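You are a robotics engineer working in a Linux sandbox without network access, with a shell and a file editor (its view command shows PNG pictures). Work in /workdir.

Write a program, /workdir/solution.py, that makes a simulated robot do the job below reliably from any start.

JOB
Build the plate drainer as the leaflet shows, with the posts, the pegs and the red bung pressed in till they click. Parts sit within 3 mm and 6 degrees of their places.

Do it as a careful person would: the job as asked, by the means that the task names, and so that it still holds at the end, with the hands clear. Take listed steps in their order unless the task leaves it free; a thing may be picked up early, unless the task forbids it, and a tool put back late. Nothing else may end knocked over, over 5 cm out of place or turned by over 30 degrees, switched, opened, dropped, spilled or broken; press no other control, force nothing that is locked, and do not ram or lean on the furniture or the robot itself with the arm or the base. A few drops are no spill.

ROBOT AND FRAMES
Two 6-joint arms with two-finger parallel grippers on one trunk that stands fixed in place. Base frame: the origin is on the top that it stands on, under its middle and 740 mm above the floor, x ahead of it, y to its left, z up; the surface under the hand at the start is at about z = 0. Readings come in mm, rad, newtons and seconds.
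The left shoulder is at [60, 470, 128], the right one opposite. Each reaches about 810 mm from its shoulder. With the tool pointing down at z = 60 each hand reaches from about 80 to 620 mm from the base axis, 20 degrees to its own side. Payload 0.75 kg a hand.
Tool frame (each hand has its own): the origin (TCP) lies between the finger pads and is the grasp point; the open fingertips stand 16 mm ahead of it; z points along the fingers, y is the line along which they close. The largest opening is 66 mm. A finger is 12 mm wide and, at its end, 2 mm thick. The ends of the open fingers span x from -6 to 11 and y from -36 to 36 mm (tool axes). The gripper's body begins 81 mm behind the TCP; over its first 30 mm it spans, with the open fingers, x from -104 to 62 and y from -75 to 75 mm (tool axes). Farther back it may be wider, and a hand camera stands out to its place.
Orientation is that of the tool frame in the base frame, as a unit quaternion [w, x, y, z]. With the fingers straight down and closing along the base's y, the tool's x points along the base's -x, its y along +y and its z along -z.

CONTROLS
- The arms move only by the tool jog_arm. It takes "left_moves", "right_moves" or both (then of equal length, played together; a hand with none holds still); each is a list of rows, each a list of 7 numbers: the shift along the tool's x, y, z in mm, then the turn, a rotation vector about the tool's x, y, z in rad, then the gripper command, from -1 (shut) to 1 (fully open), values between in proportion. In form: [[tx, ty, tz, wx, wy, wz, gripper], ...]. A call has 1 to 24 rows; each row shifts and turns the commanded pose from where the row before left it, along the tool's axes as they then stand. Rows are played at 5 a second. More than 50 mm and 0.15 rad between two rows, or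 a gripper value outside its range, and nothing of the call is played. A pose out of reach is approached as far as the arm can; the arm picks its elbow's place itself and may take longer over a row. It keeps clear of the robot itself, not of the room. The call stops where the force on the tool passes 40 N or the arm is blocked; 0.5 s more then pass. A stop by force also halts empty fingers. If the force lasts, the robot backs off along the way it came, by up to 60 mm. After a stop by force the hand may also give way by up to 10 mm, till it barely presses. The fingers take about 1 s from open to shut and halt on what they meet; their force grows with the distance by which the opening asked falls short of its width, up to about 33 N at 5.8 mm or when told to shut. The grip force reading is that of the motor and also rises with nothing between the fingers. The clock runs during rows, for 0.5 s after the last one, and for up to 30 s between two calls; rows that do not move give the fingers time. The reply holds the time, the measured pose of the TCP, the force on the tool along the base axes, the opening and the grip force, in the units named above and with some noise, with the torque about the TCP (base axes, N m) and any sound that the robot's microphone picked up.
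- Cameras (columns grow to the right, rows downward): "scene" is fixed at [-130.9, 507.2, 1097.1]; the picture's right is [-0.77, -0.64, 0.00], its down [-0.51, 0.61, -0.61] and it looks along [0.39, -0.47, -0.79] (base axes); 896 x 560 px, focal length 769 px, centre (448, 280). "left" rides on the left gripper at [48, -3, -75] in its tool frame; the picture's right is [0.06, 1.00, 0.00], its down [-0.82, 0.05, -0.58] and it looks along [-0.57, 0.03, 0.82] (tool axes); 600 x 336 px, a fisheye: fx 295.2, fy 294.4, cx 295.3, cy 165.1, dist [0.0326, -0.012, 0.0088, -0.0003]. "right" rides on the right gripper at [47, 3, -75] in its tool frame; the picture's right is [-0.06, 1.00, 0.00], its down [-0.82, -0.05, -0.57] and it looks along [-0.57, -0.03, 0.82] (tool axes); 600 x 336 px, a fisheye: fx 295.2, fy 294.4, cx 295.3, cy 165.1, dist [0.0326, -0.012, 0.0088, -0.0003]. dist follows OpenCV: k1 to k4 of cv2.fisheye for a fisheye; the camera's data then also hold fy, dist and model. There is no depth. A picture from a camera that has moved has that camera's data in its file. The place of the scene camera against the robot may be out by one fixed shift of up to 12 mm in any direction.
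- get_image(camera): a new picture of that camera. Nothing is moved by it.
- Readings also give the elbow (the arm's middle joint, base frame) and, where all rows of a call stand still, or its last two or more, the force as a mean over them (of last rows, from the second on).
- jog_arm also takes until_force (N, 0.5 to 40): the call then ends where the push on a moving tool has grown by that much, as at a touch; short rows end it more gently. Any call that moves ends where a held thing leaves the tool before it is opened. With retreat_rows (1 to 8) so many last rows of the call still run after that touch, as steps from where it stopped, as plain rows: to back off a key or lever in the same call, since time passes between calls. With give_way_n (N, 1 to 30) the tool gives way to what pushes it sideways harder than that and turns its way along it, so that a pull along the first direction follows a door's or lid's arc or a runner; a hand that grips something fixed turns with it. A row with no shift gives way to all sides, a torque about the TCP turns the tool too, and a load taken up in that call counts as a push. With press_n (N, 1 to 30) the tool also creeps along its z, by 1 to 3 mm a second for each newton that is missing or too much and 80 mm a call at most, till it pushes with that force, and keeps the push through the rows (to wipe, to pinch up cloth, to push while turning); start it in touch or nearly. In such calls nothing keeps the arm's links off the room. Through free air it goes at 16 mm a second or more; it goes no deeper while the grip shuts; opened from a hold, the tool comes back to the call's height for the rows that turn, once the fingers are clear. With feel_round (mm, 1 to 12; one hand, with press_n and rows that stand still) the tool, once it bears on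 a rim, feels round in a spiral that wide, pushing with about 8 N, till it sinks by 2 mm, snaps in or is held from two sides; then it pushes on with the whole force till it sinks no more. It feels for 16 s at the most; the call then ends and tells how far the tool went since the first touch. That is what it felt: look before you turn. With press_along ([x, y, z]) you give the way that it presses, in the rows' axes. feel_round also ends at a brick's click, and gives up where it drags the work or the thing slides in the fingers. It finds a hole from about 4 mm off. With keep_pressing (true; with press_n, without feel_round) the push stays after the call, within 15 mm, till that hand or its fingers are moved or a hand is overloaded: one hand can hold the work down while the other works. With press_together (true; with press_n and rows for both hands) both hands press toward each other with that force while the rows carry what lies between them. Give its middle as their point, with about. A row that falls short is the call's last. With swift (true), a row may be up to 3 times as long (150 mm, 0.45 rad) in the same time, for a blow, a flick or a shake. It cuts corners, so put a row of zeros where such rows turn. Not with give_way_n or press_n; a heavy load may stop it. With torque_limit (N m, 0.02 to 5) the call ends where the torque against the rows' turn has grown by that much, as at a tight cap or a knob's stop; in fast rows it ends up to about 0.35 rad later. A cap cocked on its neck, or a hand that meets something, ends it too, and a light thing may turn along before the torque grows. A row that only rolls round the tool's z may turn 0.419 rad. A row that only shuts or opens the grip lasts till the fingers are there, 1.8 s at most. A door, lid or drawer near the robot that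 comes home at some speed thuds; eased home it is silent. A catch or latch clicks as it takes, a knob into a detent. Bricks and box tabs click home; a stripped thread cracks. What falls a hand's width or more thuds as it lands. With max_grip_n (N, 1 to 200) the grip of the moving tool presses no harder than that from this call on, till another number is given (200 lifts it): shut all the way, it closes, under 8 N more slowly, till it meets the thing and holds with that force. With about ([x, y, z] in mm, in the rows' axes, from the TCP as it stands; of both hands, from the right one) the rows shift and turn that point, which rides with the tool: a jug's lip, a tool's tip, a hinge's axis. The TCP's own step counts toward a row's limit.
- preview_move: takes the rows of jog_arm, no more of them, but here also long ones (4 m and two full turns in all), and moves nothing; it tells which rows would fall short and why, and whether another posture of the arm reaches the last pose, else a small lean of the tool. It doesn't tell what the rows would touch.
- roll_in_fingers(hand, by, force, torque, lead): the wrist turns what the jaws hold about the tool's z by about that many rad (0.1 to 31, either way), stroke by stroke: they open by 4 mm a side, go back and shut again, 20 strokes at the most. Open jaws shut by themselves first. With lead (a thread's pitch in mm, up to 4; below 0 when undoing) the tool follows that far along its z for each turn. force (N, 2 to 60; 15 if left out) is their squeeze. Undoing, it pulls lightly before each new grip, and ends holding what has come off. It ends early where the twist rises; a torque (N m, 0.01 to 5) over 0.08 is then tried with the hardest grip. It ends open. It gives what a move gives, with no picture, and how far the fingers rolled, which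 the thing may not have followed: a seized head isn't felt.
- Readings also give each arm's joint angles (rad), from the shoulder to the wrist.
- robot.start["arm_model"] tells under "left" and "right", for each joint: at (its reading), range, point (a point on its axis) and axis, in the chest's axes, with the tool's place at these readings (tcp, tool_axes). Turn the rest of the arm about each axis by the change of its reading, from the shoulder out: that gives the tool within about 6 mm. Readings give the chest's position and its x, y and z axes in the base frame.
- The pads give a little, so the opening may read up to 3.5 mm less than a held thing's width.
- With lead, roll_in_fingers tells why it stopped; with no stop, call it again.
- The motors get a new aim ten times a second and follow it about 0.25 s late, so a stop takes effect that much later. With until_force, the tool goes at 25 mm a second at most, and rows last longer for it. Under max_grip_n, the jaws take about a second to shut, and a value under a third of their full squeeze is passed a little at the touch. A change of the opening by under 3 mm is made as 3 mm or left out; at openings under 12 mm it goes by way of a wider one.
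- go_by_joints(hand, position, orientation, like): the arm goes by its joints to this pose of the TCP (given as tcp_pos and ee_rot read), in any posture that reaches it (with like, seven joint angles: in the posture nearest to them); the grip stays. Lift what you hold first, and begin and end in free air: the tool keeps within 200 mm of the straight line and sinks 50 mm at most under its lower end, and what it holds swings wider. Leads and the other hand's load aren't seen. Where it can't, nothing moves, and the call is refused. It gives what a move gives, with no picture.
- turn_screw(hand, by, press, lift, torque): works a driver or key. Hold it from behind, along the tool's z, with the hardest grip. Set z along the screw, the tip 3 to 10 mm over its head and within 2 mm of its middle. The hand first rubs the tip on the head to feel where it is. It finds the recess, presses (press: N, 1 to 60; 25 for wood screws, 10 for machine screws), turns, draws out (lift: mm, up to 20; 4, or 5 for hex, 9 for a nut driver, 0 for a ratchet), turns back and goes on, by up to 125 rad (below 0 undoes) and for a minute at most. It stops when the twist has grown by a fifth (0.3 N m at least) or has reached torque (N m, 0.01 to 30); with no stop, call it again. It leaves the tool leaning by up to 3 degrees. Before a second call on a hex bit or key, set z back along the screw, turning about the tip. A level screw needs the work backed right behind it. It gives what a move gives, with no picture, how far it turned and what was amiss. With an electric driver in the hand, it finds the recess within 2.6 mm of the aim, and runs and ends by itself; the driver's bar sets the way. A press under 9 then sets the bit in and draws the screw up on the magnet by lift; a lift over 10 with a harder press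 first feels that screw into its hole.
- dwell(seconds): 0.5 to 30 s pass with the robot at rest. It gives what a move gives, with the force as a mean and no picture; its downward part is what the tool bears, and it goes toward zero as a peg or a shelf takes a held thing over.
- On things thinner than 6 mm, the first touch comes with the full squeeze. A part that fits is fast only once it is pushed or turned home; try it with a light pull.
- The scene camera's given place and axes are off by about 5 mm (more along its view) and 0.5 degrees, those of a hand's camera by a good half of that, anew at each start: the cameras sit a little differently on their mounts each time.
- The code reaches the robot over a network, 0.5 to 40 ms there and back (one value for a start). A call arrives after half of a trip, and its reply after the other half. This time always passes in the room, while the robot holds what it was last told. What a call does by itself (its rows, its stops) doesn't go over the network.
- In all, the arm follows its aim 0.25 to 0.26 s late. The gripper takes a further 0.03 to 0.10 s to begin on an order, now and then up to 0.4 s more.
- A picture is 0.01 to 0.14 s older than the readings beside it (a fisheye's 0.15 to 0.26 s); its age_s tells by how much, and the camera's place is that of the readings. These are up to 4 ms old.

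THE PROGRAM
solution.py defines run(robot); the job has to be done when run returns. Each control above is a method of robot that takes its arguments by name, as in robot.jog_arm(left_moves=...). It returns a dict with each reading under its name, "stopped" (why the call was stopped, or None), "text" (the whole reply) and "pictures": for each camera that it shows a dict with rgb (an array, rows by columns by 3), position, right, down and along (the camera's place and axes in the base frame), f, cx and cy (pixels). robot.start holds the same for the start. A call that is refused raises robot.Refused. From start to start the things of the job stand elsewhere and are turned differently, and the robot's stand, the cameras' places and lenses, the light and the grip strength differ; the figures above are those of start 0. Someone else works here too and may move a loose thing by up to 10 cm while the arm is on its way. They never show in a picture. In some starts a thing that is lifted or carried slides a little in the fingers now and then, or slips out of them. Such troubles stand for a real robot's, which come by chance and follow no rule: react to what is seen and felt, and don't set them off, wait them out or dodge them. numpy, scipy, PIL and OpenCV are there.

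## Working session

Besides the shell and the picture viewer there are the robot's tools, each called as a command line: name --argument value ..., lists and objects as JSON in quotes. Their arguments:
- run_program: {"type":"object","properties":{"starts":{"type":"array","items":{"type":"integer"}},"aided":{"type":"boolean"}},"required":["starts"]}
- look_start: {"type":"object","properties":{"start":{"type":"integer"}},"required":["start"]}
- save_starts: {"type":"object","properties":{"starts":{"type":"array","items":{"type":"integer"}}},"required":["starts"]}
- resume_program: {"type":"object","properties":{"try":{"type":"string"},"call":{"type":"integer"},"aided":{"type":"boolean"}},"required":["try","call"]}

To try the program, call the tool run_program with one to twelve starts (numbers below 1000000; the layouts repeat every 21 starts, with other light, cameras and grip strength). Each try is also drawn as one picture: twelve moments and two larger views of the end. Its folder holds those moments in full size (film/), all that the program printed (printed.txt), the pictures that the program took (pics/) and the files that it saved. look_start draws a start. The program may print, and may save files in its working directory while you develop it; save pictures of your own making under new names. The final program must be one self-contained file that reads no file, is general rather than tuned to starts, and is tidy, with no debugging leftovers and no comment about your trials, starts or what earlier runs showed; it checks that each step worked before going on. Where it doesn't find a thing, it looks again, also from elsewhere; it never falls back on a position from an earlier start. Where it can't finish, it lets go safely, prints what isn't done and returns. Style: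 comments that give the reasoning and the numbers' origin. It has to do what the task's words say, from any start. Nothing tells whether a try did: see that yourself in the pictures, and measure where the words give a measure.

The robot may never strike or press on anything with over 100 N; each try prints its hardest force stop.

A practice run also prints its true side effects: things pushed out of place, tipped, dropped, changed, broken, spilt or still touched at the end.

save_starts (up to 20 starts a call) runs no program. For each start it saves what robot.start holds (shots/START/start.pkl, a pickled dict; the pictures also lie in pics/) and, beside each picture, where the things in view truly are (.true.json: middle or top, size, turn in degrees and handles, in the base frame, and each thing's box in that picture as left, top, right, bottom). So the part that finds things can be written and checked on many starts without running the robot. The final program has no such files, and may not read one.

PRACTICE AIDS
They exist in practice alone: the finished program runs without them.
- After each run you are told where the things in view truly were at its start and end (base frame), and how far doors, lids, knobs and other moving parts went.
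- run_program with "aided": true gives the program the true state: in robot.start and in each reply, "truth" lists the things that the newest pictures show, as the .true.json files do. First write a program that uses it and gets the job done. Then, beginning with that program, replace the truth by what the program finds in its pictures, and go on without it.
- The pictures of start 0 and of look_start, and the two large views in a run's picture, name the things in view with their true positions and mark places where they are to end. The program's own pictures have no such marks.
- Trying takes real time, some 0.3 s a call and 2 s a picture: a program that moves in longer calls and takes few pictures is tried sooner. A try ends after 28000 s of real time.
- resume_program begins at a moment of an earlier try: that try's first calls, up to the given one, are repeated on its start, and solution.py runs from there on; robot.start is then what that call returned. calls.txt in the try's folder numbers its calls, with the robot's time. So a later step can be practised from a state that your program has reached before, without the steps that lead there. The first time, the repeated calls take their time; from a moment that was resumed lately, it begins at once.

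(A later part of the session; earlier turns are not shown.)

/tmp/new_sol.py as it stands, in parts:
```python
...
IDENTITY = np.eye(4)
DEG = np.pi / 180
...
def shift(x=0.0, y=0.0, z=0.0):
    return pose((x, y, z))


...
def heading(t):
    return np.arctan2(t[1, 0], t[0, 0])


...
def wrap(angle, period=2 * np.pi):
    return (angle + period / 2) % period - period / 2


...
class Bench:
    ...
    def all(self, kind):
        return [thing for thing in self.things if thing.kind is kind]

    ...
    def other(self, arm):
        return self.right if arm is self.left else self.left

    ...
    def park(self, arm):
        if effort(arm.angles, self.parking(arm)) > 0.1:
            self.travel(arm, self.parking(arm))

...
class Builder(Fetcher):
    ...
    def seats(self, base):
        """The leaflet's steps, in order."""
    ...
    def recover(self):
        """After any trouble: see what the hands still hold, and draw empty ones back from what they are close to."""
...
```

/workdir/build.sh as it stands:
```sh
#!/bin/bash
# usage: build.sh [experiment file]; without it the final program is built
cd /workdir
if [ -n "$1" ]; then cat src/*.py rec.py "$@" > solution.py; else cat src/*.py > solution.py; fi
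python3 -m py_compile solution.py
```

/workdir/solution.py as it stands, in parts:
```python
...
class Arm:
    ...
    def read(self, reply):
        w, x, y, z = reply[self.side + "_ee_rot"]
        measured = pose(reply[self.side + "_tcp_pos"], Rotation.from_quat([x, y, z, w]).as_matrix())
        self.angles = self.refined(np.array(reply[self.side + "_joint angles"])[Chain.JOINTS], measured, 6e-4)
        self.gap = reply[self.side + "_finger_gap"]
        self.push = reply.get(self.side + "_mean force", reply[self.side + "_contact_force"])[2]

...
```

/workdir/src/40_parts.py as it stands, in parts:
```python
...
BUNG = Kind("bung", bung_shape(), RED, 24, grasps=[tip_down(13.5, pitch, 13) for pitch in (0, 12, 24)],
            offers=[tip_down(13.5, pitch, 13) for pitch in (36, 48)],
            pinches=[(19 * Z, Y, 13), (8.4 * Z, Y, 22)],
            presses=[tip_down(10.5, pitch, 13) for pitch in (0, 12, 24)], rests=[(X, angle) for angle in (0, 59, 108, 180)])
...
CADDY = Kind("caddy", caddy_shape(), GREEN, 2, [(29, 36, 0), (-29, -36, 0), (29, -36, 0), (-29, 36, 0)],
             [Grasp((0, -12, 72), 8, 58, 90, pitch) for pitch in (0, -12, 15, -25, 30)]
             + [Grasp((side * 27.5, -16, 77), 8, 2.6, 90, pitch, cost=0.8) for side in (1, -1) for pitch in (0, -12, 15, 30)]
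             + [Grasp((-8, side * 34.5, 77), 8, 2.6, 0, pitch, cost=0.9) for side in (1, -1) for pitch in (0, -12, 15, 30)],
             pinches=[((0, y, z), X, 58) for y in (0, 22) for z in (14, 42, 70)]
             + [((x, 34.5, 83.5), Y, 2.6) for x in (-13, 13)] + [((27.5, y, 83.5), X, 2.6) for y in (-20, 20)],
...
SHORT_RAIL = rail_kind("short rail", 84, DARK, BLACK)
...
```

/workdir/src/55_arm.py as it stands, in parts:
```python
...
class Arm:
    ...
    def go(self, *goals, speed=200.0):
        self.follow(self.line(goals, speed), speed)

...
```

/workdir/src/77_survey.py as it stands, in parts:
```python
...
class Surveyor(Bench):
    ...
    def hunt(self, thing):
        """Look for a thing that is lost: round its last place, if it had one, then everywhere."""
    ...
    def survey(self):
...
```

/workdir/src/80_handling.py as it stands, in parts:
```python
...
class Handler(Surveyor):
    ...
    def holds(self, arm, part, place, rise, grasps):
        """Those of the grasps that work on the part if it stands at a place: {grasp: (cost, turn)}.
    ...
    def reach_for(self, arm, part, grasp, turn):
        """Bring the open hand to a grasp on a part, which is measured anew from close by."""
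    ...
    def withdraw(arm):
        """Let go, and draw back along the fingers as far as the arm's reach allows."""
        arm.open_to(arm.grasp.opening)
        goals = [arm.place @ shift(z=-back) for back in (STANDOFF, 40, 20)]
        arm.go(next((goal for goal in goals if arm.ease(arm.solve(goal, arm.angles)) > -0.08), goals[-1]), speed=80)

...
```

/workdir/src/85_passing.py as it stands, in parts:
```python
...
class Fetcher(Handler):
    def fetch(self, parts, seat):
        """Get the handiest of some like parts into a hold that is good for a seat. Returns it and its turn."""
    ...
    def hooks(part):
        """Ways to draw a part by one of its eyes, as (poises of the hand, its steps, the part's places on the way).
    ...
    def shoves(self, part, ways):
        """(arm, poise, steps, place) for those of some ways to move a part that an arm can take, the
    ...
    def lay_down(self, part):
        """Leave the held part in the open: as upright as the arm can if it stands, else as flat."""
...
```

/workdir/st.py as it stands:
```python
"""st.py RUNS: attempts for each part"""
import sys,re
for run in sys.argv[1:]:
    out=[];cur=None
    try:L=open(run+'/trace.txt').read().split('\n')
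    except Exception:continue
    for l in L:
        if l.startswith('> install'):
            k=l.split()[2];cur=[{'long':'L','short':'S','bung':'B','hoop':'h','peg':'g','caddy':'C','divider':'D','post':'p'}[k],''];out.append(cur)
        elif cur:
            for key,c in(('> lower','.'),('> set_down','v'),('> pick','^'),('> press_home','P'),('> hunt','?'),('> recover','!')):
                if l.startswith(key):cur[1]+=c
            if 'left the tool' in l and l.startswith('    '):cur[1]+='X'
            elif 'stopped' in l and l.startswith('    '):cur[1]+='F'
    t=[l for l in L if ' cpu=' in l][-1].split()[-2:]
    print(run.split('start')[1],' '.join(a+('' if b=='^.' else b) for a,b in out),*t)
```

run_program --starts '[130,135,136,137,138,139,140,141,142,143,144,145]'

```text
start 130: the program ran to its end; ended at 1060 s after 787 calls; force stops 0; side effects: none; picture: runs/030_start130/film.png
truly, at the start (base frame, mm): drainer base middle [409.0, -158.0, 16.0], turned -93.0 degrees; plate hoop middle [289.0, 186.0, 52.0], turned -82.0 degrees; plate hoop middle [293.0, 156.0, 52.0], turned -82.0 degrees; plate hoop middle [297.0, 126.0, 52.0], turned -82.0 degrees; plate hoop middle [301.0, 97.0, 52.0], turned -82.0 degrees; plate hoop middle [305.0, 67.0, 52.0], turned -82.0 degrees; plate hoop middle [309.0, 37.0, 52.0], turned -82.0 degrees; spoon caddy middle [429.0, -413.0, 43.0], turned -14.0 degrees; caddy divider middle [285.0, 216.0, 81.0], turned 8.0 degrees; long rail middle [161.0, -245.0, 5.0], turned -103.0 degrees; short rail middle [446.0, 134.0, 5.0], turned -91.0 degrees; long rail middle [366.0, -535.0, 5.0], turned -2.0 degrees; short rail middle [631.0, 123.0, 5.0], turned 28.0 degrees; drain bung middle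 [162.0, 39.0, 13.0], turned 54.0 degrees; corner post middle [281.0, -358.0, 60.0], turned -91.0 degrees; corner post middle [280.0, -403.0, 60.0], turned -91.0 degrees
truly, at the end (base frame, mm): drainer base middle [411.0, -157.0, 16.0], turned -94.0 degrees; plate hoop middle [408.0, -193.0, 56.0], turned -94.0 degrees; plate hoop middle [410.0, -165.0, 56.0], turned -94.0 degrees; plate hoop middle [412.0, -139.0, 56.0], turned -94.0 degrees; plate hoop middle [414.0, -114.0, 56.0], turned -94.0 degrees; plate hoop middle [416.0, -86.0, 56.0], turned -94.0 degrees; plate hoop middle [417.0, -60.0, 56.0], turned -94.0 degrees; spoon caddy middle [374.0, -244.0, 51.0], turned 86.0 degrees; caddy divider middle [374.0, -243.0, 61.0], turned 86.0 degrees; long rail middle [494.0, -163.0, 103.0], turned 86.0 degrees; short rail middle [420.0, -23.0, 113.0], turned -4.0 degrees; long rail middle [327.0, -152.0, 103.0], turned 86.0 degrees; short rail middle [402.0, -291.0, 113.0], turned 176.0 degrees; drain bung middle [420.0, -29.0, 22.0], turned 23.0 degrees; corner post middle [485.0, -297.0, 66.0], turned -134.0 degrees; corner post middle [336.0, -18.0, 66.0], turned -139.0 degrees
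real 2101 rss 173 cpu 164

start 135: the program ran to its end; ended at 1051 s after 807 calls; force stops 0; side effects: none; picture: runs/030_start135/film.png
truly, at the start (base frame, mm): drainer base middle [399.0, -172.0, 16.0], turned -97.0 degrees; plate hoop middle [324.0, 186.0, 52.0], turned -106.0 degrees; plate hoop middle [315.0, 158.0, 52.0], turned -106.0 degrees; plate hoop middle [307.0, 129.0, 52.0], turned -106.0 degrees; plate hoop middle [298.0, 100.0, 52.0], turned -106.0 degrees; plate hoop middle [290.0, 71.0, 52.0], turned -106.0 degrees; plate hoop middle [282.0, 42.0, 52.0], turned -106.0 degrees; spoon caddy middle [550.0, -492.0, 43.0], turned 77.0 degrees; caddy divider middle [332.0, 215.0, 81.0], turned -16.0 degrees; long rail middle [146.0, -11.0, 5.0], turned -81.0 degrees; short rail middle [427.0, 168.0, 5.0], turned -95.0 degrees; long rail middle [229.0, -230.0, 5.0], turned -90.0 degrees; short rail middle [600.0, 150.0, 5.0], turned 68.0 degrees; drain bung middle [235.0, 333.0, 13.0], turned -41.0 degrees; corner post middle [291.0, -433.0, 60.0], turned -82.0 degrees; corner post middle [297.0, -477.0, 60.0], turned -82.0 degrees
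truly, at the end (base frame, mm): drainer base middle [401.0, -174.0, 16.0], turned -98.0 degrees; plate hoop middle [396.0, -208.0, 56.0], turned -98.0 degrees; plate hoop middle [399.0, -182.0, 56.0], turned -98.0 degrees; plate hoop middle [403.0, -156.0, 56.0], turned -98.0 degrees; plate hoop middle [407.0, -130.0, 56.0], turned -98.0 degrees; plate hoop middle [411.0, -107.0, 56.0], turned -98.0 degrees; plate hoop middle [415.0, -79.0, 56.0], turned -98.0 degrees; spoon caddy middle [356.0, -258.0, 51.0], turned 81.0 degrees; caddy divider middle [357.0, -258.0, 61.0], turned -99.0 degrees; long rail middle [484.0, -186.0, 103.0], turned -98.0 degrees; short rail middle [420.0, -42.0, 113.0], turned 172.0 degrees; long rail middle [318.0, -163.0, 103.0], turned -98.0 degrees; short rail middle [381.0, -306.0, 113.0], turned 172.0 degrees; drain bung middle [419.0, -47.0, 22.0], turned -173.0 degrees; corner post middle [337.0, -29.0, 66.0], turned 36.0 degrees; corner post middle [465.0, -319.0, 66.0], turned 127.0 degrees
real 2126 rss 173 cpu 162

start 136: the program ran to its end; ended at 1044 s after 759 calls; force stops 0; side effects: none; picture: runs/030_start136/film.png
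truly, at the start (base frame, mm): drainer base middle [378.0, -185.0, 16.0], turned -92.0 degrees; plate hoop middle [284.0, 157.0, 52.0], turned -89.0 degrees; plate hoop middle [285.0, 127.0, 52.0], turned -89.0 degrees; plate hoop middle [285.0, 97.0, 52.0], turned -89.0 degrees; plate hoop middle [286.0, 67.0, 52.0], turned -89.0 degrees; plate hoop middle [286.0, 37.0, 52.0], turned -89.0 degrees; plate hoop middle [286.0, 7.0, 52.0], turned -89.0 degrees; spoon caddy middle [505.0, -480.0, 43.0], turned -145.0 degrees; caddy divider middle [284.0, 187.0, 81.0], turned 1.0 degrees; long rail middle [99.0, 36.0, 5.0], turned -82.0 degrees; short rail middle [556.0, 183.0, 5.0], turned -174.0 degrees; long rail middle [122.0, -261.0, 5.0], turned -39.0 degrees; short rail middle [514.0, -82.0, 5.0], turned 91.0 degrees; drain bung middle [573.0, 237.0, 13.0], turned 173.0 degrees; corner post middle [328.0, -385.0, 60.0], turned -93.0 degrees; corner post middle [325.0, -430.0, 60.0], turned -93.0 degrees
truly, at the end (base frame, mm): drainer base middle [378.0, -186.0, 16.0], turned -92.0 degrees; plate hoop middle [376.0, -220.0, 56.0], turned -92.0 degrees; plate hoop middle [377.0, -194.0, 56.0], turned -92.0 degrees; plate hoop middle [378.0, -168.0, 56.0], turned -92.0 degrees; plate hoop middle [379.0, -142.0, 56.0], turned -92.0 degrees; plate hoop middle [380.0, -115.0, 56.0], turned -92.0 degrees; plate hoop middle [381.0, -90.0, 56.0], turned 88.0 degrees; spoon caddy middle [343.0, -273.0, 51.0], turned 88.0 degrees; caddy divider middle [343.0, -273.0, 61.0], turned -93.0 degrees; long rail middle [294.0, -182.0, 103.0], turned -92.0 degrees; short rail middle [383.0, -51.0, 113.0], turned 178.0 degrees; long rail middle [462.0, -188.0, 103.0],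 turned -92.0 degrees; short rail middle [373.0, -319.0, 113.0], turned -2.0 degrees; drain bung middle [382.0, -57.0, 22.0], turned 105.0 degrees; corner post middle [290.0, -317.0, 66.0], turned -106.0 degrees; corner post middle [298.0, -49.0, 66.0], turned -107.0 degrees
real 2085 rss 172 cpu 151

start 137: the program ran to its end; ended at 1177 s after 813 calls; force stops 0; side effects: none; picture: runs/030_start137/film.png
truly, at the start (base frame, mm): drainer base middle [386.0, -181.0, 16.0], turned -89.0 degrees; plate hoop middle [225.0, 185.0, 52.0], turned -75.0 degrees; plate hoop middle [232.0, 156.0, 52.0], turned -75.0 degrees; plate hoop middle [240.0, 127.0, 52.0], turned -75.0 degrees; plate hoop middle [247.0, 98.0, 52.0], turned -75.0 degrees; plate hoop middle [255.0, 69.0, 52.0], turned -75.0 degrees; plate hoop middle [262.0, 40.0, 52.0], turned -75.0 degrees; spoon caddy middle [504.0, -497.0, 43.0], turned -41.0 degrees; caddy divider middle [217.0, 214.0, 81.0], turned 15.0 degrees; long rail middle [122.0, -205.0, 5.0], turned 66.0 degrees; short rail middle [146.0, 294.0, 5.0], turned 12.0 degrees; long rail middle [247.0, -337.0, 5.0], turned -89.0 degrees; short rail middle [455.0, 180.0, 5.0], turned 75.0 degrees; drain bung middle [369.0, 52.0, 13.0], turned -137.0 degrees; corner post middle [307.0, -433.0, 60.0], turned -85.0 degrees; corner post middle [311.0, -478.0, 60.0], turned -85.0 degrees
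truly, at the end (base frame, mm): drainer base middle [384.0, -181.0, 16.0], turned -90.0 degrees; plate hoop middle [385.0, -215.0, 56.0], turned -90.0 degrees; plate hoop middle [384.0, -189.0, 56.0], turned -90.0 degrees; plate hoop middle [384.0, -163.0, 56.0], turned -90.0 degrees; plate hoop middle [384.0, -139.0, 56.0], turned -90.0 degrees; plate hoop middle [384.0, -109.0, 56.0], turned -90.0 degrees; plate hoop middle [384.0, -83.0, 56.0], turned -90.0 degrees; spoon caddy middle [354.0, -270.0, 51.0], turned -90.0 degrees; caddy divider middle [354.0, -269.0, 61.0], turned 90.0 degrees; long rail middle [469.0, -180.0, 103.0], turned 90.0 degrees; short rail middle [385.0, -314.0, 113.0], turned -180.0 degrees; long rail middle [301.0, -181.0, 103.0], turned -90.0 degrees; short rail middle [383.0, -46.0, 113.0], turned 0.0 degrees; drain bung middle [383.0, -53.0, 22.0], turned -177.0 degrees; corner post middle [469.0, -314.0, 66.0], turned 137.0 degrees; corner post middle [467.0, -46.0, 66.0], turned -134.0 degrees
Fitting a short rail: the short rail is not where it was seen.
real 2261 rss 279 cpu 242

start 138: the program ran to its end; ended at 1174 s after 847 calls; force stops 0; side effects: none; picture: runs/030_start138/film.png
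truly, at the start (base frame, mm): drainer base middle [368.0, -169.0, 16.0], turned -89.0 degrees; plate hoop middle [328.0, 175.0, 52.0], turned -87.0 degrees; plate hoop middle [330.0, 145.0, 52.0], turned -87.0 degrees; plate hoop middle [332.0, 115.0, 52.0], turned -87.0 degrees; plate hoop middle [334.0, 85.0, 52.0], turned -87.0 degrees; plate hoop middle [335.0, 55.0, 52.0], turned -87.0 degrees; plate hoop middle [337.0, 25.0, 52.0], turned -87.0 degrees; spoon caddy middle [388.0, -457.0, 43.0], turned 131.0 degrees; caddy divider middle [327.0, 205.0, 81.0], turned 3.0 degrees; long rail middle [237.0, -53.0, 5.0], turned -91.0 degrees; short rail middle [433.0, 108.0, 5.0], turned -98.0 degrees; long rail middle [87.0, -214.0, 5.0], turned -105.0 degrees; short rail middle [504.0, 17.0, 5.0], turned 86.0 degrees; drain bung middle [227.0, 145.0, 13.0], turned -133.0 degrees; corner post middle [255.0, -402.0, 60.0], turned -106.0 degrees; corner post middle [242.0, -445.0, 60.0], turned -106.0 degrees
truly, at the end (base frame, mm): drainer base middle [368.0, -168.0, 16.0], turned -89.0 degrees; plate hoop middle [369.0, -202.0, 56.0], turned -89.0 degrees; plate hoop middle [368.0, -174.0, 56.0], turned -89.0 degrees; plate hoop middle [368.0, -150.0, 56.0], turned -89.0 degrees; plate hoop middle [368.0, -122.0, 56.0], turned -89.0 degrees; plate hoop middle [367.0, -98.0, 56.0], turned -89.0 degrees; plate hoop middle [367.0, -70.0, 56.0], turned -89.0 degrees; spoon caddy middle [339.0, -258.0, 51.0], turned -89.0 degrees; caddy divider middle [339.0, -257.0, 61.0], turned -89.0 degrees; long rail middle [285.0, -169.0, 103.0], turned 91.0 degrees; short rail middle [366.0, -34.0, 113.0], turned 1.0 degrees; long rail middle [452.0, -167.0, 103.0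], turned 91.0 degrees; short rail middle [370.0, -302.0, 113.0], turned 1.0 degrees; drain bung middle [366.0, -40.0, 22.0], turned 137.0 degrees; corner post middle [282.0, -36.0, 66.0], turned -119.0 degrees; corner post middle [455.0, -300.0, 66.0], turned -15.0 degrees
Fitting a caddy: the caddy is not where it was seen.
real 2352 rss 257 cpu 242

start 139: the program ran to its end; ended at 1066 s after 786 calls; force stops 0; side effects: none; picture: runs/030_start139/film.png
truly, at the start (base frame, mm): drainer base middle [398.0, -159.0, 16.0], turned -83.0 degrees; plate hoop middle [313.0, 199.0, 52.0], turned -90.0 degrees; plate hoop middle [313.0, 169.0, 52.0], turned -90.0 degrees; plate hoop middle [313.0, 139.0, 52.0], turned -90.0 degrees; plate hoop middle [312.0, 109.0, 52.0], turned -90.0 degrees; plate hoop middle [312.0, 79.0, 52.0], turned -90.0 degrees; plate hoop middle [312.0, 49.0, 52.0], turned -90.0 degrees; spoon caddy middle [475.0, -406.0, 43.0], turned -172.0 degrees; caddy divider middle [313.0, 229.0, 81.0], turned 0.0 degrees; long rail middle [186.0, 33.0, 5.0], turned 78.0 degrees; short rail middle [461.0, 116.0, 5.0], turned -92.0 degrees; long rail middle [205.0, -325.0, 5.0], turned -96.0 degrees; short rail middle [602.0, 137.0, 5.0], turned -12.0 degrees; drain bung middle [402.0, 116.0, 13.0], turned -135.0 degrees; corner post middle [291.0, -368.0, 60.0], turned -99.0 degrees; corner post middle [285.0, -412.0, 60.0], turned -99.0 degrees
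truly, at the end (base frame, mm): drainer base middle [401.0, -159.0, 16.0], turned -84.0 degrees; plate hoop middle [404.0, -192.0, 56.0], turned -84.0 degrees; plate hoop middle [403.0, -167.0, 56.0], turned -84.0 degrees; plate hoop middle [400.0, -141.0, 56.0], turned -84.0 degrees; plate hoop middle [397.0, -115.0, 56.0], turned -84.0 degrees; plate hoop middle [395.0, -89.0, 56.0], turned -84.0 degrees; plate hoop middle [392.0, -63.0, 56.0], turned -84.0 degrees; spoon caddy middle [379.0, -250.0, 51.0], turned 96.0 degrees; caddy divider middle [379.0, -250.0, 61.0], turned 95.0 degrees; long rail middle [486.0, -151.0, 103.0], turned 96.0 degrees; short rail middle [388.0, -25.0, 113.0], turned 6.0 degrees; long rail middle [319.0, -167.0, 103.0], turned -84.0 degrees; short rail middle [415.0, -291.0, 113.0], turned 6.0 degrees; drain bung middle [389.0, -31.0, 22.0], turned -40.0 degrees; corner post middle [305.0, -33.0, 66.0], turned 51.0 degrees; corner post middle [498.0, -284.0, 66.0], turned 155.0 degrees
real 2137 rss 171 cpu 159

start 140: the program ran to its end; ended at 1038 s after 773 calls; force stops 0; side effects: none; picture: runs/030_start140/film.png
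truly, at the start (base frame, mm): drainer base middle [419.0, -181.0, 16.0], turned -92.0 degrees; plate hoop middle [333.0, 195.0, 52.0], turned -89.0 degrees; plate hoop middle [333.0, 165.0, 52.0], turned -89.0 degrees; plate hoop middle [334.0, 135.0, 52.0], turned -89.0 degrees; plate hoop middle [335.0, 105.0, 52.0], turned -89.0 degrees; plate hoop middle [336.0, 75.0, 52.0], turned -89.0 degrees; plate hoop middle [336.0, 45.0, 52.0], turned -89.0 degrees; spoon caddy middle [509.0, -481.0, 43.0], turned -71.0 degrees; caddy divider middle [332.0, 225.0, 81.0], turned 1.0 degrees; long rail middle [166.0, -92.0, 5.0], turned -114.0 degrees; short rail middle [455.0, 87.0, 5.0], turned -90.0 degrees; long rail middle [181.0, -388.0, 5.0], turned -89.0 degrees; short rail middle [539.0, 151.0, 5.0], turned -112.0 degrees; drain bung middle [147.0, 142.0, 13.0], turned 5.0 degrees; corner post middle [366.0, -428.0, 60.0], turned -127.0 degrees; corner post middle [339.0, -463.0, 60.0], turned -127.0 degrees
truly, at the end (base frame, mm): drainer base middle [419.0, -180.0, 16.0], turned -92.0 degrees; plate hoop middle [417.0, -214.0, 56.0], turned -92.0 degrees; plate hoop middle [418.0, -188.0, 56.0], turned -92.0 degrees; plate hoop middle [419.0, -162.0, 56.0], turned -92.0 degrees; plate hoop middle [421.0, -136.0, 56.0], turned -92.0 degrees; plate hoop middle [422.0, -110.0, 56.0], turned -92.0 degrees; plate hoop middle [423.0, -84.0, 56.0], turned -92.0 degrees; spoon caddy middle [384.0, -268.0, 51.0], turned -93.0 degrees; caddy divider middle [384.0, -268.0, 61.0], turned -93.0 degrees; long rail middle [503.0, -184.0, 103.0], turned 87.0 degrees; short rail middle [425.0, -46.0, 113.0], turned 178.0 degrees; long rail middle [335.0, -177.0, 103.0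], turned -92.0 degrees; short rail middle [413.0, -314.0, 113.0], turned 177.0 degrees; drain bung middle [424.0, -53.0, 22.0], turned -14.0 degrees; corner post middle [509.0, -50.0, 66.0], turned -2.0 degrees; corner post middle [497.0, -318.0, 66.0], turned 88.0 degrees
Fitting a short rail: the left arm finds no free way.
real 2154 rss 173 cpu 166

start 141: the program ran to its end; ended at 1036 s after 762 calls; force stops 0; side effects: none; picture: runs/030_start141/film.png
truly, at the start (base frame, mm): drainer base middle [413.0, -154.0, 16.0], turned -89.0 degrees; plate hoop middle [261.0, 210.0, 52.0], turned -82.0 degrees; plate hoop middle [265.0, 180.0, 52.0], turned -82.0 degrees; plate hoop middle [269.0, 150.0, 52.0], turned -82.0 degrees; plate hoop middle [274.0, 121.0, 52.0], turned -82.0 degrees; plate hoop middle [278.0, 91.0, 52.0], turned -82.0 degrees; plate hoop middle [282.0, 61.0, 52.0], turned -82.0 degrees; spoon caddy middle [320.0, -539.0, 43.0], turned -100.0 degrees; caddy divider middle [257.0, 239.0, 81.0], turned 8.0 degrees; long rail middle [112.0, 180.0, 5.0], turned -67.0 degrees; short rail middle [492.0, 145.0, 5.0], turned 91.0 degrees; long rail middle [191.0, -329.0, 5.0], turned 83.0 degrees; short rail middle [619.0, 168.0, 5.0], turned 93.0 degrees; drain bung middle [395.0, 144.0, 13.0], turned 163.0 degrees; corner post middle [372.0, -348.0, 60.0], turned -87.0 degrees; corner post middle [374.0, -393.0, 60.0], turned -87.0 degrees
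truly, at the end (base frame, mm): drainer base middle [415.0, -151.0, 16.0], turned -89.0 degrees; plate hoop middle [415.0, -185.0, 56.0], turned -89.0 degrees; plate hoop middle [415.0, -159.0, 56.0], turned -89.0 degrees; plate hoop middle [414.0, -133.0, 56.0], turned -89.0 degrees; plate hoop middle [414.0, -108.0, 56.0], turned -89.0 degrees; plate hoop middle [413.0, -79.0, 56.0], turned -89.0 degrees; plate hoop middle [413.0, -55.0, 56.0], turned -89.0 degrees; spoon caddy middle [385.0, -240.0, 51.0], turned -89.0 degrees; caddy divider middle [384.0, -240.0, 61.0], turned 91.0 degrees; long rail middle [331.0, -152.0, 103.0], turned -89.0 degrees; short rail middle [412.0, -17.0, 113.0], turned -179.0 degrees; long rail middle [498.0, -150.0, 103.0], turned -89.0 degrees; short rail middle [417.0, -285.0, 113.0], turned -179.0 degrees; drain bung middle [412.0, -23.0, 22.0], turned 155.0 degrees; corner post middle [333.0, -286.0, 66.0], turned -179.0 degrees; corner post middle [328.0, -18.0, 66.0], turned 104.0 degrees
real 2095 rss 171 cpu 161

start 142: the program ran to its end; ended at 1076 s after 794 calls; force stops 0; side effects: none; picture: runs/030_start142/film.png
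truly, at the start (base frame, mm): drainer base middle [393.0, -195.0, 16.0], turned -93.0 degrees; plate hoop middle [356.0, 181.0, 52.0], turned -92.0 degrees; plate hoop middle [355.0, 151.0, 52.0], turned -92.0 degrees; plate hoop middle [353.0, 121.0, 52.0], turned -92.0 degrees; plate hoop middle [352.0, 91.0, 52.0], turned -92.0 degrees; plate hoop middle [351.0, 61.0, 52.0], turned -92.0 degrees; plate hoop middle [350.0, 31.0, 52.0], turned -92.0 degrees; spoon caddy middle [531.0, -538.0, 43.0], turned -114.0 degrees; caddy divider middle [357.0, 211.0, 81.0], turned -2.0 degrees; long rail middle [199.0, -5.0, 5.0], turned -84.0 degrees; short rail middle [448.0, 236.0, 5.0], turned 94.0 degrees; long rail middle [121.0, -195.0, 5.0], turned 100.0 degrees; short rail middle [629.0, 145.0, 5.0], turned 39.0 degrees; drain bung middle [234.0, 179.0, 13.0], turned 42.0 degrees; corner post middle [303.0, -429.0, 60.0], turned -89.0 degrees; corner post middle [304.0, -474.0, 60.0], turned -89.0 degrees
truly, at the end (base frame, mm): drainer base middle [393.0, -196.0, 16.0], turned -93.0 degrees; plate hoop middle [391.0, -230.0, 56.0], turned -93.0 degrees; plate hoop middle [392.0, -205.0, 56.0], turned -93.0 degrees; plate hoop middle [394.0, -177.0, 56.0], turned -93.0 degrees; plate hoop middle [395.0, -152.0, 56.0], turned -93.0 degrees; plate hoop middle [397.0, -127.0, 56.0], turned -93.0 degrees; plate hoop middle [397.0, -100.0, 56.0], turned 87.0 degrees; spoon caddy middle [357.0, -285.0, 51.0], turned -93.0 degrees; caddy divider middle [356.0, -285.0, 61.0], turned 87.0 degrees; long rail middle [308.0, -192.0, 103.0], turned -93.0 degrees; short rail middle [399.0, -62.0, 113.0], turned -3.0 degrees; long rail middle [477.0, -201.0, 103.0],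 turned 87.0 degrees; short rail middle [386.0, -330.0, 113.0], turned 177.0 degrees; drain bung middle [399.0, -68.0, 22.0], turned -57.0 degrees; corner post middle [470.0, -334.0, 66.0], turned 102.0 degrees; corner post middle [483.0, -67.0, 66.0], turned -138.0 degrees
real 2093 rss 176 cpu 151

start 143: the program ran to its end; ended at 1029 s after 749 calls; force stops 0; side effects: none; picture: runs/030_start143/film.png
truly, at the start (base frame, mm): drainer base middle [371.0, -162.0, 16.0], turned -92.0 degrees; plate hoop middle [316.0, 196.0, 52.0], turned -88.0 degrees; plate hoop middle [317.0, 166.0, 52.0], turned -88.0 degrees; plate hoop middle [318.0, 136.0, 52.0], turned -88.0 degrees; plate hoop middle [319.0, 106.0, 52.0], turned -88.0 degrees; plate hoop middle [320.0, 76.0, 52.0], turned -88.0 degrees; plate hoop middle [321.0, 46.0, 52.0], turned -88.0 degrees; spoon caddy middle [458.0, -428.0, 43.0], turned -87.0 degrees; caddy divider middle [315.0, 226.0, 81.0], turned 2.0 degrees; long rail middle [113.0, -245.0, 5.0], turned 107.0 degrees; short rail middle [450.0, 157.0, 5.0], turned -87.0 degrees; long rail middle [217.0, -372.0, 5.0], turned -97.0 degrees; short rail middle [642.0, 155.0, 5.0], turned 144.0 degrees; drain bung middle [167.0, 114.0, 13.0], turned -1.0 degrees; corner post middle [282.0, -365.0, 60.0], turned -86.0 degrees; corner post middle [286.0, -410.0, 60.0], turned -86.0 degrees
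truly, at the end (base frame, mm): drainer base middle [371.0, -162.0, 16.0], turned -92.0 degrees; plate hoop middle [369.0, -195.0, 56.0], turned -92.0 degrees; plate hoop middle [371.0, -168.0, 56.0], turned -92.0 degrees; plate hoop middle [371.0, -144.0, 56.0], turned -92.0 degrees; plate hoop middle [372.0, -118.0, 56.0], turned -92.0 degrees; plate hoop middle [373.0, -93.0, 56.0], turned -92.0 degrees; plate hoop middle [374.0, -66.0, 56.0], turned -92.0 degrees; spoon caddy middle [336.0, -249.0, 51.0], turned -92.0 degrees; caddy divider middle [336.0, -249.0, 61.0], turned -93.0 degrees; long rail middle [454.0, -164.0, 103.0], turned 88.0 degrees; short rail middle [375.0, -28.0, 113.0], turned -2.0 degrees; long rail middle [287.0, -158.0, 103.0], turned -92.0 degrees; short rail middle [366.0, -296.0, 113.0], turned 178.0 degrees; drain bung middle [375.0, -34.0, 22.0], turned -14.0 degrees; corner post middle [450.0, -298.0, 66.0], turned -137.0 degrees; corner post middle [292.0, -25.0, 66.0], turned -122.0 degrees
real 2123 rss 170 cpu 157

start 144: the program ran to its end; ended at 1146 s after 879 calls; force stops 0; side effects: none; picture: runs/030_start144/film.png
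truly, at the start (base frame, mm): drainer base middle [387.0, -252.0, 16.0], turned -89.0 degrees; plate hoop middle [317.0, 111.0, 52.0], turned -90.0 degrees; plate hoop middle [317.0, 81.0, 52.0], turned -90.0 degrees; plate hoop middle [317.0, 51.0, 52.0], turned -90.0 degrees; plate hoop middle [317.0, 21.0, 52.0], turned -90.0 degrees; plate hoop middle [316.0, -9.0, 52.0], turned -90.0 degrees; plate hoop middle [316.0, -39.0, 52.0], turned -90.0 degrees; spoon caddy middle [393.0, -543.0, 43.0], turned -15.0 degrees; caddy divider middle [318.0, 141.0, 81.0], turned 0.0 degrees; long rail middle [212.0, -164.0, 5.0], turned -83.0 degrees; short rail middle [436.0, 66.0, 5.0], turned -106.0 degrees; long rail middle [76.0, -253.0, 5.0], turned 124.0 degrees; short rail middle [531.0, 92.0, 5.0], turned 111.0 degrees; drain bung middle [201.0, 108.0, 13.0], turned -51.0 degrees; corner post middle [207.0, -502.0, 60.0], turned -53.0 degrees; corner post middle [234.0, -538.0, 60.0], turned -53.0 degrees
truly, at the end (base frame, mm): drainer base middle [388.0, -251.0, 16.0], turned -88.0 degrees; plate hoop middle [389.0, -283.0, 56.0], turned -88.0 degrees; plate hoop middle [388.0, -259.0, 56.0], turned -88.0 degrees; plate hoop middle [387.0, -233.0, 56.0], turned -88.0 degrees; plate hoop middle [386.0, -207.0, 56.0], turned -88.0 degrees; plate hoop middle [386.0, -183.0, 56.0], turned -88.0 degrees; plate hoop middle [384.0, -155.0, 56.0], turned 92.0 degrees; spoon caddy middle [358.0, -341.0, 51.0], turned -88.0 degrees; caddy divider middle [357.0, -341.0, 61.0], turned 92.0 degrees; long rail middle [472.0, -248.0, 103.0], turned 91.0 degrees; short rail middle [383.0, -118.0, 113.0], turned -178.0 degrees; long rail middle [303.0, -253.0, 103.0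], turned -88.0 degrees; short rail middle [391.0, -385.0, 113.0], turned 2.0 degrees; drain bung middle [384.0, -123.0, 22.0], turned -69.0 degrees; corner post middle [308.0, -388.0, 66.0], turned -13.0 degrees; corner post middle [300.0, -120.0, 66.0], turned 32.0 degrees
real 2266 rss 175 cpu 163

start 145: the program ran to its end; ended at 1226 s after 855 calls; force stops 0; side effects: none; picture: runs/030_start145/film.png
truly, at the start (base frame, mm): drainer base middle [409.0, -186.0, 16.0], turned -84.0 degrees; plate hoop middle [320.0, 204.0, 52.0], turned -91.0 degrees; plate hoop middle [320.0, 174.0, 52.0], turned -91.0 degrees; plate hoop middle [319.0, 144.0, 52.0], turned -91.0 degrees; plate hoop middle [319.0, 114.0, 52.0], turned -91.0 degrees; plate hoop middle [318.0, 84.0, 52.0], turned -91.0 degrees; plate hoop middle [318.0, 54.0, 52.0], turned -91.0 degrees; spoon caddy middle [462.0, -416.0, 43.0], turned 120.0 degrees; caddy divider middle [321.0, 234.0, 81.0], turned -1.0 degrees; long rail middle [143.0, -108.0, 5.0], turned -89.0 degrees; short rail middle [614.0, 184.0, 5.0], turned -71.0 degrees; long rail middle [216.0, -303.0, 5.0], turned -87.0 degrees; short rail middle [537.0, 148.0, 5.0], turned -95.0 degrees; drain bung middle [450.0, 94.0, 13.0], turned -154.0 degrees; corner post middle [276.0, -382.0, 60.0], turned -89.0 degrees; corner post middle [277.0, -427.0, 60.0], turned -89.0 degrees
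truly, at the end (base frame, mm): drainer base middle [411.0, -186.0, 16.0], turned -85.0 degrees; plate hoop middle [414.0, -220.0, 56.0], turned -85.0 degrees; plate hoop middle [412.0, -195.0, 56.0], turned -85.0 degrees; plate hoop middle [410.0, -169.0, 56.0], turned -85.0 degrees; plate hoop middle [407.0, -142.0, 56.0], turned -85.0 degrees; plate hoop middle [406.0, -117.0, 56.0], turned -85.0 degrees; plate hoop middle [403.0, -91.0, 56.0], turned -85.0 degrees; spoon caddy middle [387.0, -278.0, 51.0], turned 95.0 degrees; caddy divider middle [386.0, -279.0, 61.0], turned 95.0 degrees; long rail middle [496.0, -179.0, 103.0], turned -85.0 degrees; short rail middle [422.0, -319.0, 113.0], turned -175.0 degrees; long rail middle [328.0, -194.0, 103.0], turned -85.0 degrees; short rail middle [400.0, -53.0, 113.0], turned -175.0 degrees; drain bung middle [400.0, -58.0, 23.0], turned 180.0 degrees; corner post middle [506.0, -313.0, 66.0], turned 141.0 degrees; corner post middle [339.0, -327.0, 66.0], turned -71.0 degrees
Fitting a bung: the bung is not where it was seen.
real 2309 rss 257 cpu 238
```

```bash
cd /workdir && python3 st.py runs/030* && cat > plan5.py <<'EOF'
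def _build(B):
    base=B.survey();seat=list(B.seats(base))[-1]
    def f(p):return f'({p[0,3]:.0f},{p[1,3]:.0f},{wrap(heading(p),np.pi)/DEG:.0f})'
    part=max(B.all(SHORT_RAIL),key=lambda t:t.place[0,3]);K=SHORT_RAIL
    ways=[w for w in B.hooks(part) if np.linalg.norm(w[1][-1][:2])<80]
    for arm,poise,steps,place in list(B.shoves(part,ways))[::-1]:
        if not any(B.holds(a,part,place,30,K.grasps+K.offers) for a in B.arms):break
    else:print('no bad place')
    a=part.place;arm.grasp=poise;B.park(B.other(arm));B.reach_for(arm,part,poise,IDENTITY);part.seat,part.lost=place,True
    arm.go(*(shift(*s)@arm.place for s in steps),speed=30);B.withdraw(arm);B.hunt(part);print(f(a),'put at',f(place),'is',f(part.place))
    sh=Fetcher.shove
    def shove(B,p):
        a=p.place;sh(B,p);b=p.place;B.hunt(p);print(p.kind.name,'shove',f(a),f(b),f(p.place))
    Fetcher.shove=shove
    for i in range(3):
        try:print('fetched',B.fetch([part],seat)[0].holder.side);B.lay_down(part);break
        except Trouble as e:print(e);B.recover()
    for k in(BUNG,CADDY):
        try:B.shove(B.all(k)[0])
        except Trouble as e:print(e);B.recover()
Builder.build=_build
EOF
./build.sh plan5.py
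```

```text
130 B h h h h h h g g C D^^. p p p p L L^v^. S S^v^. t=1053.7 cpu=163
135 B h h h h h h g g^..... C D^^. p p p p L L S S^v^. t=1044.9 cpu=161
136 B h h h h h h g g C D^^. p p p p L L S S^v^. t=1038.9 cpu=150
137 B h^.. h h h h h g g C D^^. p p p p L L S^!?^. S^v^. t=1170.9 cpu=241
138 B h h h h h h g g C^!?^.... D^^.. p p p p L L S S^v^. t=1168.6 cpu=242
139 B h h h h h h g g^.. C D^^. p p p p L L S S^v^. t=1060.3 cpu=158
140 B h h h h h h g g C D^^. p p p p L L S^!^. S^v^. t=1032.5 cpu=165
141 B h h h h h h g g C D^^. p p p p L L S S^v^. t=1030.7 cpu=161
142 B h h h h h h g g C^.. D^^. p p p p L L S S^v^. t=1070.3 cpu=150
143 B h h h h h h g g C D^^. p p p p L L S S^v^. t=1022.9 cpu=156
144 B h h h h h h g^....... g C D^^. p p p p L L S S^v^. t=1141.8 cpu=162
145 B^!?^v^. h h h h h h g g C D^^.. p p p p L L S^v^. S^v^. t=1221.2 cpu=238
```

run_program --starts '[4,15,16]' --aided true

```text
start 4: the program ran to its end; ended at 528 s after 218 calls; force stops 0; side effects: none; picture: runs/031_start4/film.png
truly, at the start (base frame, mm): drainer base middle [409.0, -158.0, 16.0], turned -93.0 degrees; plate hoop middle [289.0, 186.0, 52.0], turned -82.0 degrees; plate hoop middle [293.0, 156.0, 52.0], turned -82.0 degrees; plate hoop middle [297.0, 126.0, 52.0], turned -82.0 degrees; plate hoop middle [301.0, 97.0, 52.0], turned -82.0 degrees; plate hoop middle [305.0, 67.0, 52.0], turned -82.0 degrees; plate hoop middle [309.0, 37.0, 52.0], turned -82.0 degrees; spoon caddy middle [429.0, -413.0, 43.0], turned -14.0 degrees; caddy divider middle [285.0, 216.0, 81.0], turned 8.0 degrees; long rail middle [161.0, -245.0, 5.0], turned -103.0 degrees; short rail middle [446.0, 134.0, 5.0], turned -91.0 degrees; long rail middle [366.0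, -535.0, 5.0], turned -2.0 degrees; short rail middle [631.0, 123.0, 5.0], turned 28.0 degrees; drain bung middle [162.0, 39.0, 13.0], turned 54.0 degrees; corner post middle [281.0, -358.0, 60.0], turned -91.0 degrees; corner post middle [280.0, -403.0, 60.0], turned -91.0 degrees
truly, at the end (base frame, mm): drainer base middle [409.0, -158.0, 16.0], turned -93.0 degrees; plate hoop middle [289.0, 186.0, 52.0], turned -82.0 degrees; plate hoop middle [293.0, 156.0, 52.0], turned -82.0 degrees; plate hoop middle [297.0, 126.0, 52.0], turned -82.0 degrees; plate hoop middle [301.0, 97.0, 52.0], turned -82.0 degrees; plate hoop middle [305.0, 67.0, 52.0], turned -82.0 degrees; plate hoop middle [309.0, 37.0, 52.0], turned -82.0 degrees; spoon caddy middle [452.0, -419.0, 43.0], turned 1.0 degrees; caddy divider middle [285.0, 216.0, 81.0], turned 8.0 degrees; long rail middle [161.0, -245.0, 5.0], turned -103.0 degrees; short rail middle [446.0, 134.0, 5.0], turned -91.0 degrees; long rail middle [366.0, -535.0, 5.0], turned -2.0 degrees; short rail middle [234.0, -269.0, 5.0], turned 60.0 degrees; drain bung middle [136.0, 65.0, 13.0], turned 66.0 degrees; corner post middle [281.0, -358.0, 60.0], turned -91.0 degrees; corner post middle [280.0, -403.0, 60.0], turned -91.0 degrees
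(639,120,28) put at (673,111,28) is (672,108,28)
short rail shove (672,108,28) (598,182,28) (600,179,28)
fetched right
bung shove (169,39,-22) (148,84,2) (143,65,88)
caddy shove (434,-415,-14) (455,-420,-2) (457,-422,0)
real 893 rss 262 cpu 263

start 15: the program ran to its end; ended at 534 s after 224 calls; force stops 0; side effects: none; picture: runs/031_start15/film.png
truly, at the start (base frame, mm): drainer base middle [413.0, -154.0, 16.0], turned -89.0 degrees; plate hoop middle [261.0, 210.0, 52.0], turned -82.0 degrees; plate hoop middle [265.0, 180.0, 52.0], turned -82.0 degrees; plate hoop middle [270.0, 150.0, 52.0], turned -82.0 degrees; plate hoop middle [274.0, 120.0, 52.0], turned -82.0 degrees; plate hoop middle [278.0, 91.0, 52.0], turned -82.0 degrees; plate hoop middle [282.0, 61.0, 52.0], turned -82.0 degrees; spoon caddy middle [320.0, -539.0, 43.0], turned -100.0 degrees; caddy divider middle [257.0, 239.0, 81.0], turned 8.0 degrees; long rail middle [112.0, 180.0, 5.0], turned -67.0 degrees; short rail middle [492.0, 145.0, 5.0], turned 91.0 degrees; long rail middle [191.0, -329.0, 5.0], turned 83.0 degrees; short rail middle [619.0, 168.0, 5.0], turned 93.0 degrees; drain bung middle [395.0, 144.0, 13.0], turned 163.0 degrees; corner post middle [372.0, -348.0, 60.0], turned -87.0 degrees; corner post middle [374.0, -393.0, 60.0], turned -87.0 degrees
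truly, at the end (base frame, mm): drainer base middle [413.0, -154.0, 16.0], turned -89.0 degrees; plate hoop middle [261.0, 210.0, 52.0], turned -82.0 degrees; plate hoop middle [265.0, 180.0, 52.0], turned -82.0 degrees; plate hoop middle [270.0, 150.0, 52.0], turned -82.0 degrees; plate hoop middle [274.0, 120.0, 52.0], turned -82.0 degrees; plate hoop middle [278.0, 91.0, 52.0], turned -82.0 degrees; plate hoop middle [282.0, 61.0, 52.0], turned -82.0 degrees; spoon caddy middle [351.0, -522.0, 43.0], turned -101.0 degrees; caddy divider middle [257.0, 239.0, 81.0], turned 8.0 degrees; long rail middle [112.0, 180.0, 5.0], turned -67.0 degrees; short rail middle [492.0, 145.0, 5.0], turned 91.0 degrees; long rail middle [191.0, -329.0, 5.0], turned 83.0 degrees; short rail middle [183.0, -65.0, 5.0], turned -120.0 degrees; drain bung middle [386.0, 166.0, 13.0], turned -163.0 degrees; corner post middle [372.0, -348.0, 60.0], turned -87.0 degrees; corner post middle [374.0, -393.0, 60.0], turned -87.0 degrees
(616,170,-87) put at (683,151,-87) is (683,162,-88)
short rail shove (683,162,-88) (582,189,-88) (585,196,-87)
fetched right
bung shove (391,152,50) (399,198,-82) (381,174,1)
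caddy shove (321,-531,81) (366,-511,89) (350,-514,80)
real 913 rss 262 cpu 264

start 16: the program ran to its end; ended at 469 s after 204 calls; force stops 1, the hardest at 40 N; side effects: none; picture: runs/031_start16/film.png
truly, at the start (base frame, mm): drainer base middle [393.0, -195.0, 16.0], turned -93.0 degrees; plate hoop middle [356.0, 181.0, 52.0], turned -92.0 degrees; plate hoop middle [355.0, 151.0, 52.0], turned -92.0 degrees; plate hoop middle [353.0, 121.0, 52.0], turned -92.0 degrees; plate hoop middle [352.0, 91.0, 52.0], turned -92.0 degrees; plate hoop middle [351.0, 61.0, 52.0], turned -92.0 degrees; plate hoop middle [350.0, 31.0, 52.0], turned -92.0 degrees; spoon caddy middle [531.0, -538.0, 43.0], turned -114.0 degrees; caddy divider middle [357.0, 211.0, 81.0], turned -2.0 degrees; long rail middle [199.0, -5.0, 5.0], turned -84.0 degrees; short rail middle [448.0, 236.0, 5.0], turned 94.0 degrees; long rail middle [121.0, -195.0, 5.0], turned 100.0 degrees; short rail middle [629.0, 145.0, 5.0], turned 39.0 degrees; drain bung middle [234.0, 179.0, 13.0], turned 42.0 degrees; corner post middle [303.0, -429.0, 60.0], turned -89.0 degrees; corner post middle [304.0, -474.0, 60.0], turned -89.0 degrees
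truly, at the end (base frame, mm): drainer base middle [393.0, -195.0, 16.0], turned -93.0 degrees; plate hoop middle [356.0, 181.0, 52.0], turned -92.0 degrees; plate hoop middle [355.0, 151.0, 52.0], turned -92.0 degrees; plate hoop middle [353.0, 121.0, 52.0], turned -92.0 degrees; plate hoop middle [352.0, 91.0, 52.0], turned -92.0 degrees; plate hoop middle [351.0, 61.0, 52.0], turned -92.0 degrees; plate hoop middle [350.0, 31.0, 52.0], turned -92.0 degrees; spoon caddy middle [517.0, -506.0, 43.0], turned -105.0 degrees; caddy divider middle [357.0, 211.0, 81.0], turned -2.0 degrees; long rail middle [199.0, -5.0, 5.0], turned -84.0 degrees; short rail middle [448.0, 236.0, 5.0], turned 94.0 degrees; long rail middle [121.0, -195.0, 5.0], turned 100.0 degrees; short rail middle [233.0, -270.0, 5.0], turned -90.0 degrees; drain bung middle [237.0, 172.0, 13.0], turned 43.0 degrees; corner post middle [303.0, -429.0, 60.0], turned -89.0 degrees; corner post middle [304.0, -474.0, 60.0], turned -89.0 degrees
(635,138,39) put at (659,113,39) is (661,120,40)
short rail shove (661,120,40) (559,147,40) (567,148,40)
fetched right
the left arm stopped in row 5 (left hand): the force on the tool passed its limit at 40 N (the readings are from after the stop); the commanded pose is now the measured one
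caddy shove (535,-542,66) (519,-499,86) (519,-509,74)
real 813 rss 259 cpu 239
```

```bash
cd /workdir && ./build.sh && cp -r src old/src_final && wc -l solution.py && awk 'length>130' solution.py | wc -l && awk '{ if (length>m) m=length } END {print m}' solution.py && grep -n -i "open(\|pickle\|truth\|debug\|todo\|trial\|start [0-9]\|run [0-9]\|print(" solution.py | cut -c1-150; python3 - <<'EOF'
import ast,re,collections
s=open('/workdir/solution.py').read();t=ast.parse(s)
c=collections.Counter()
for n in ast.walk(t):
    if isinstance(n,ast.Name) and isinstance(n.ctx,ast.Load):c[n.id]+=1
    if isinstance(n,ast.Attribute) and isinstance(n.ctx,ast.Load):c[n.attr]+=1
for n in ast.walk(t):
    names=[]
    if isinstance(n,(ast.FunctionDef,ast.ClassDef)):names=[n.name]
    if isinstance(n,(ast.Import,ast.ImportFrom)):names=[a.asname or a.name for a in n.names]
    if isinstance(n,ast.Name) and isinstance(n.ctx,ast.Store):names=[n.id]
    if isinstance(n,ast.Attribute) and isinstance(n.ctx,ast.Store):names=[n.attr]
    if isinstance(n,ast.arg):names=[n.arg]
    for x in names:
        if not c[x] and x not in('_','__init__','run'):print('unused',x,n.lineno)
# unused locals
for f in ast.walk(t):
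    if isinstance(f,ast.FunctionDef):
        st={n.id for n in ast.walk(f) if isinstance(n,ast.Name) and isinstance(n.ctx,ast.Store)}|{a.arg for a in f.args.args}
        ld={n.id for n in ast.walk(f) if isinstance(n,ast.Name) and isinstance(n.ctx,ast.Load)}
        if st-ld-{'_','self'}:print(f.name,st-ld-{'_','self'})
EOF
grep -n -B3 -A1 "^# -----.*$" solution.py | awk 'NR>1' | grep -c . ; sed -n '/def hooks/,/def passage/p' solution.py
```

```text
2677 solution.py
3
131
2158:        trials = []
2163:            trials.append((sum(fit.merit for fit in fits) - mm / 2, fits, self.chart.covariance.copy()))
2164:            if mm > slip and all(fit.support > 0.5 for fit in max(trials, key=lambda trial: trial[0])[1]):
2166:        _, fits, self.chart.covariance = max(trials, key=lambda trial: trial[0])
2647:                print(f"Fitting a {seat.kind.name}: {trouble}.")
2676:        print(f"Not done, since {trouble}. Still to be fitted: {builder.left_over()}.")
112
    def hooks(part):
        """Ways to draw a part by one of its eyes, as (poises of the hand, its steps, the part's places on the way).

        The corner of the leaning fingertips sinks 3.5 mm into the eye, and is aimed 8 mm deeper to bear
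        with a few newtons. Their friction then keeps the part from turning.
        """
        for eye in part.kind.eyes if tilt(part.place) < 10 * DEG else ():
            corner, back = moved(part.place, eye) - 3.5 * Z, inverse(part.place)
            poises = [Grasp(corner - 4.75 * pointing(yaw, pitch) @ X, 0, 0, yaw, pitch, spare=0, frame=back)
                      for pitch in (35, 25, 47) for yaw in range(0, 360, 20)]
            for length, angle in product((35, 70, 105), np.arange(24) * 15 * DEG):
                stroke = length * rotation(Z * angle) @ X
                places = [shift(*share * stroke) @ part.place for share in np.linspace(0, 1, 8)[1:]]
                yield poises, [-8 * Z, stroke - 8 * Z, stroke + 8 * Z], places

    @staticmethod
    def pushes(part):
        """As `hooks`, for pushing a part from behind. The farther from its middle it is met, measured
        by its own spread, the more it turns."""
        shape, shut, back = part.kind.shape, load(0), inverse(part.place)
        points = moved(part.place, shape.balls[:, :3])
        spread_squared = points[:, :2].var(0).sum()
        for point, angle in product(np.random.default_rng(0).choice(points[points[:, 2] > 4], 30), np.arange(12) * 30 * DEG):
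            way, low, places = rotation(Z * angle) @ X, point - min(10, point[2] - 3) * Z, [part.place]
            # Fingers that lean over the part, to draw it in from far off, have to start farther behind it.
            poises = [Grasp(low - behind * way, 0, 0, yaw, pitch, spare=0, frame=back)
                      for pitch, behind in ((0, 16), (22, 20), (36, 32)) for yaw in range(0, 360, 30)]
            poises = [poise for poise in poises if shape.gap(moved_balls(poise.tool, shut), 4) >= 4]
            for at in point + np.outer(range(0, 50, 5), way):
                lever = (at - moved(places[-1], shape.middle)) * (1, 1, 0)
                turn = spin(Z, cross(lever, 5 * way)[2] / (lever @ lever + spread_squared))
                places.append(shift(*at + 5 * way) @ turn @ shift(*-at) @ places[-1])
            for length in (25, 50) if poises else ():
                yield poises, [(length + 10) * way, (length + 2) * way], places[length // 5::-3][::-1]

    def shoves(self, part, ways):
        """(arm, poise, steps, place) for those of some ways to move a part that an arm can take, the
        one that leaves the part with most room and nearest to hand first."""
        shape, shut, found = part.kind.shape, load(0), []
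        spaces = {arm: self.space(arm, part, other_angles=self.parking(self.other(arm))) for arm in self.arms}

        def room(place):
            return spaces[self.right].gap(moved_balls(place, shape.balls), 80)

        @cache
        def reaches(arm, poise):
            return spaces[arm].stretch(part.place @ poise.tool, part.place @ poise.tool @ shift(z=-STANDOFF), shut)

        least = min(room(part.place), 3) - 1
        for poises, steps, places in ways:
            if all(room(place) > least for place in places):
                far = min(abs(np.linalg.norm(moved(places[-1], shape.middle) - arm.chain.points[0]) - HANDY) for arm in self.arms)
                found.append((far / 2 - room(places[-1]), poises, steps, places[-1]))
        for (_, poises, steps, place), arm in product(sorted(found, key=lambda way: way[0]), self.arms):
            for poise in (poise for poise in poises if reaches(arm, poise)):
                end = shift(*steps[-1][:2]) @ part.place @ poise.tool
                if all(spaces[arm].stretch(end, other, shut) for other in (part.place @ poise.tool, end @ shift(z=-STANDOFF))):
                    yield arm, poise, steps, place
                    break

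    def shove(self, part):
        """Move a part that no grasp can get at to where one can, or else more into the open. A push
        may glance off, so it is drawn if it can be."""
        if part.holder:
            raise Trouble(f"the {part.kind.name} is out of reach")
        options, grasps = [], part.kind.grasps + part.kind.offers + self.rescues(part)
        for option in chain(*(islice(self.shoves(part, ways), 50) for ways in (self.hooks(part), self.pushes(part)))):
            options.append(option)
            if any(self.holds(arm, part, option[3], self.CLEAR + 10, grasps) for arm in self.arms):
                options = [option]
                break
        if not options:
            raise Trouble(f"the {part.kind.name} is out of reach")
        arm, arm.grasp, steps, place = options[0]
        self.park(self.other(arm))
        self.reach_for(arm, part, arm.grasp, IDENTITY)
        part.seat, part.lost = place, True
        arm.go(*(shift(*step) @ arm.place for step in steps), speed=30)
        self.withdraw(arm)

    def passage(self, *hold):
```

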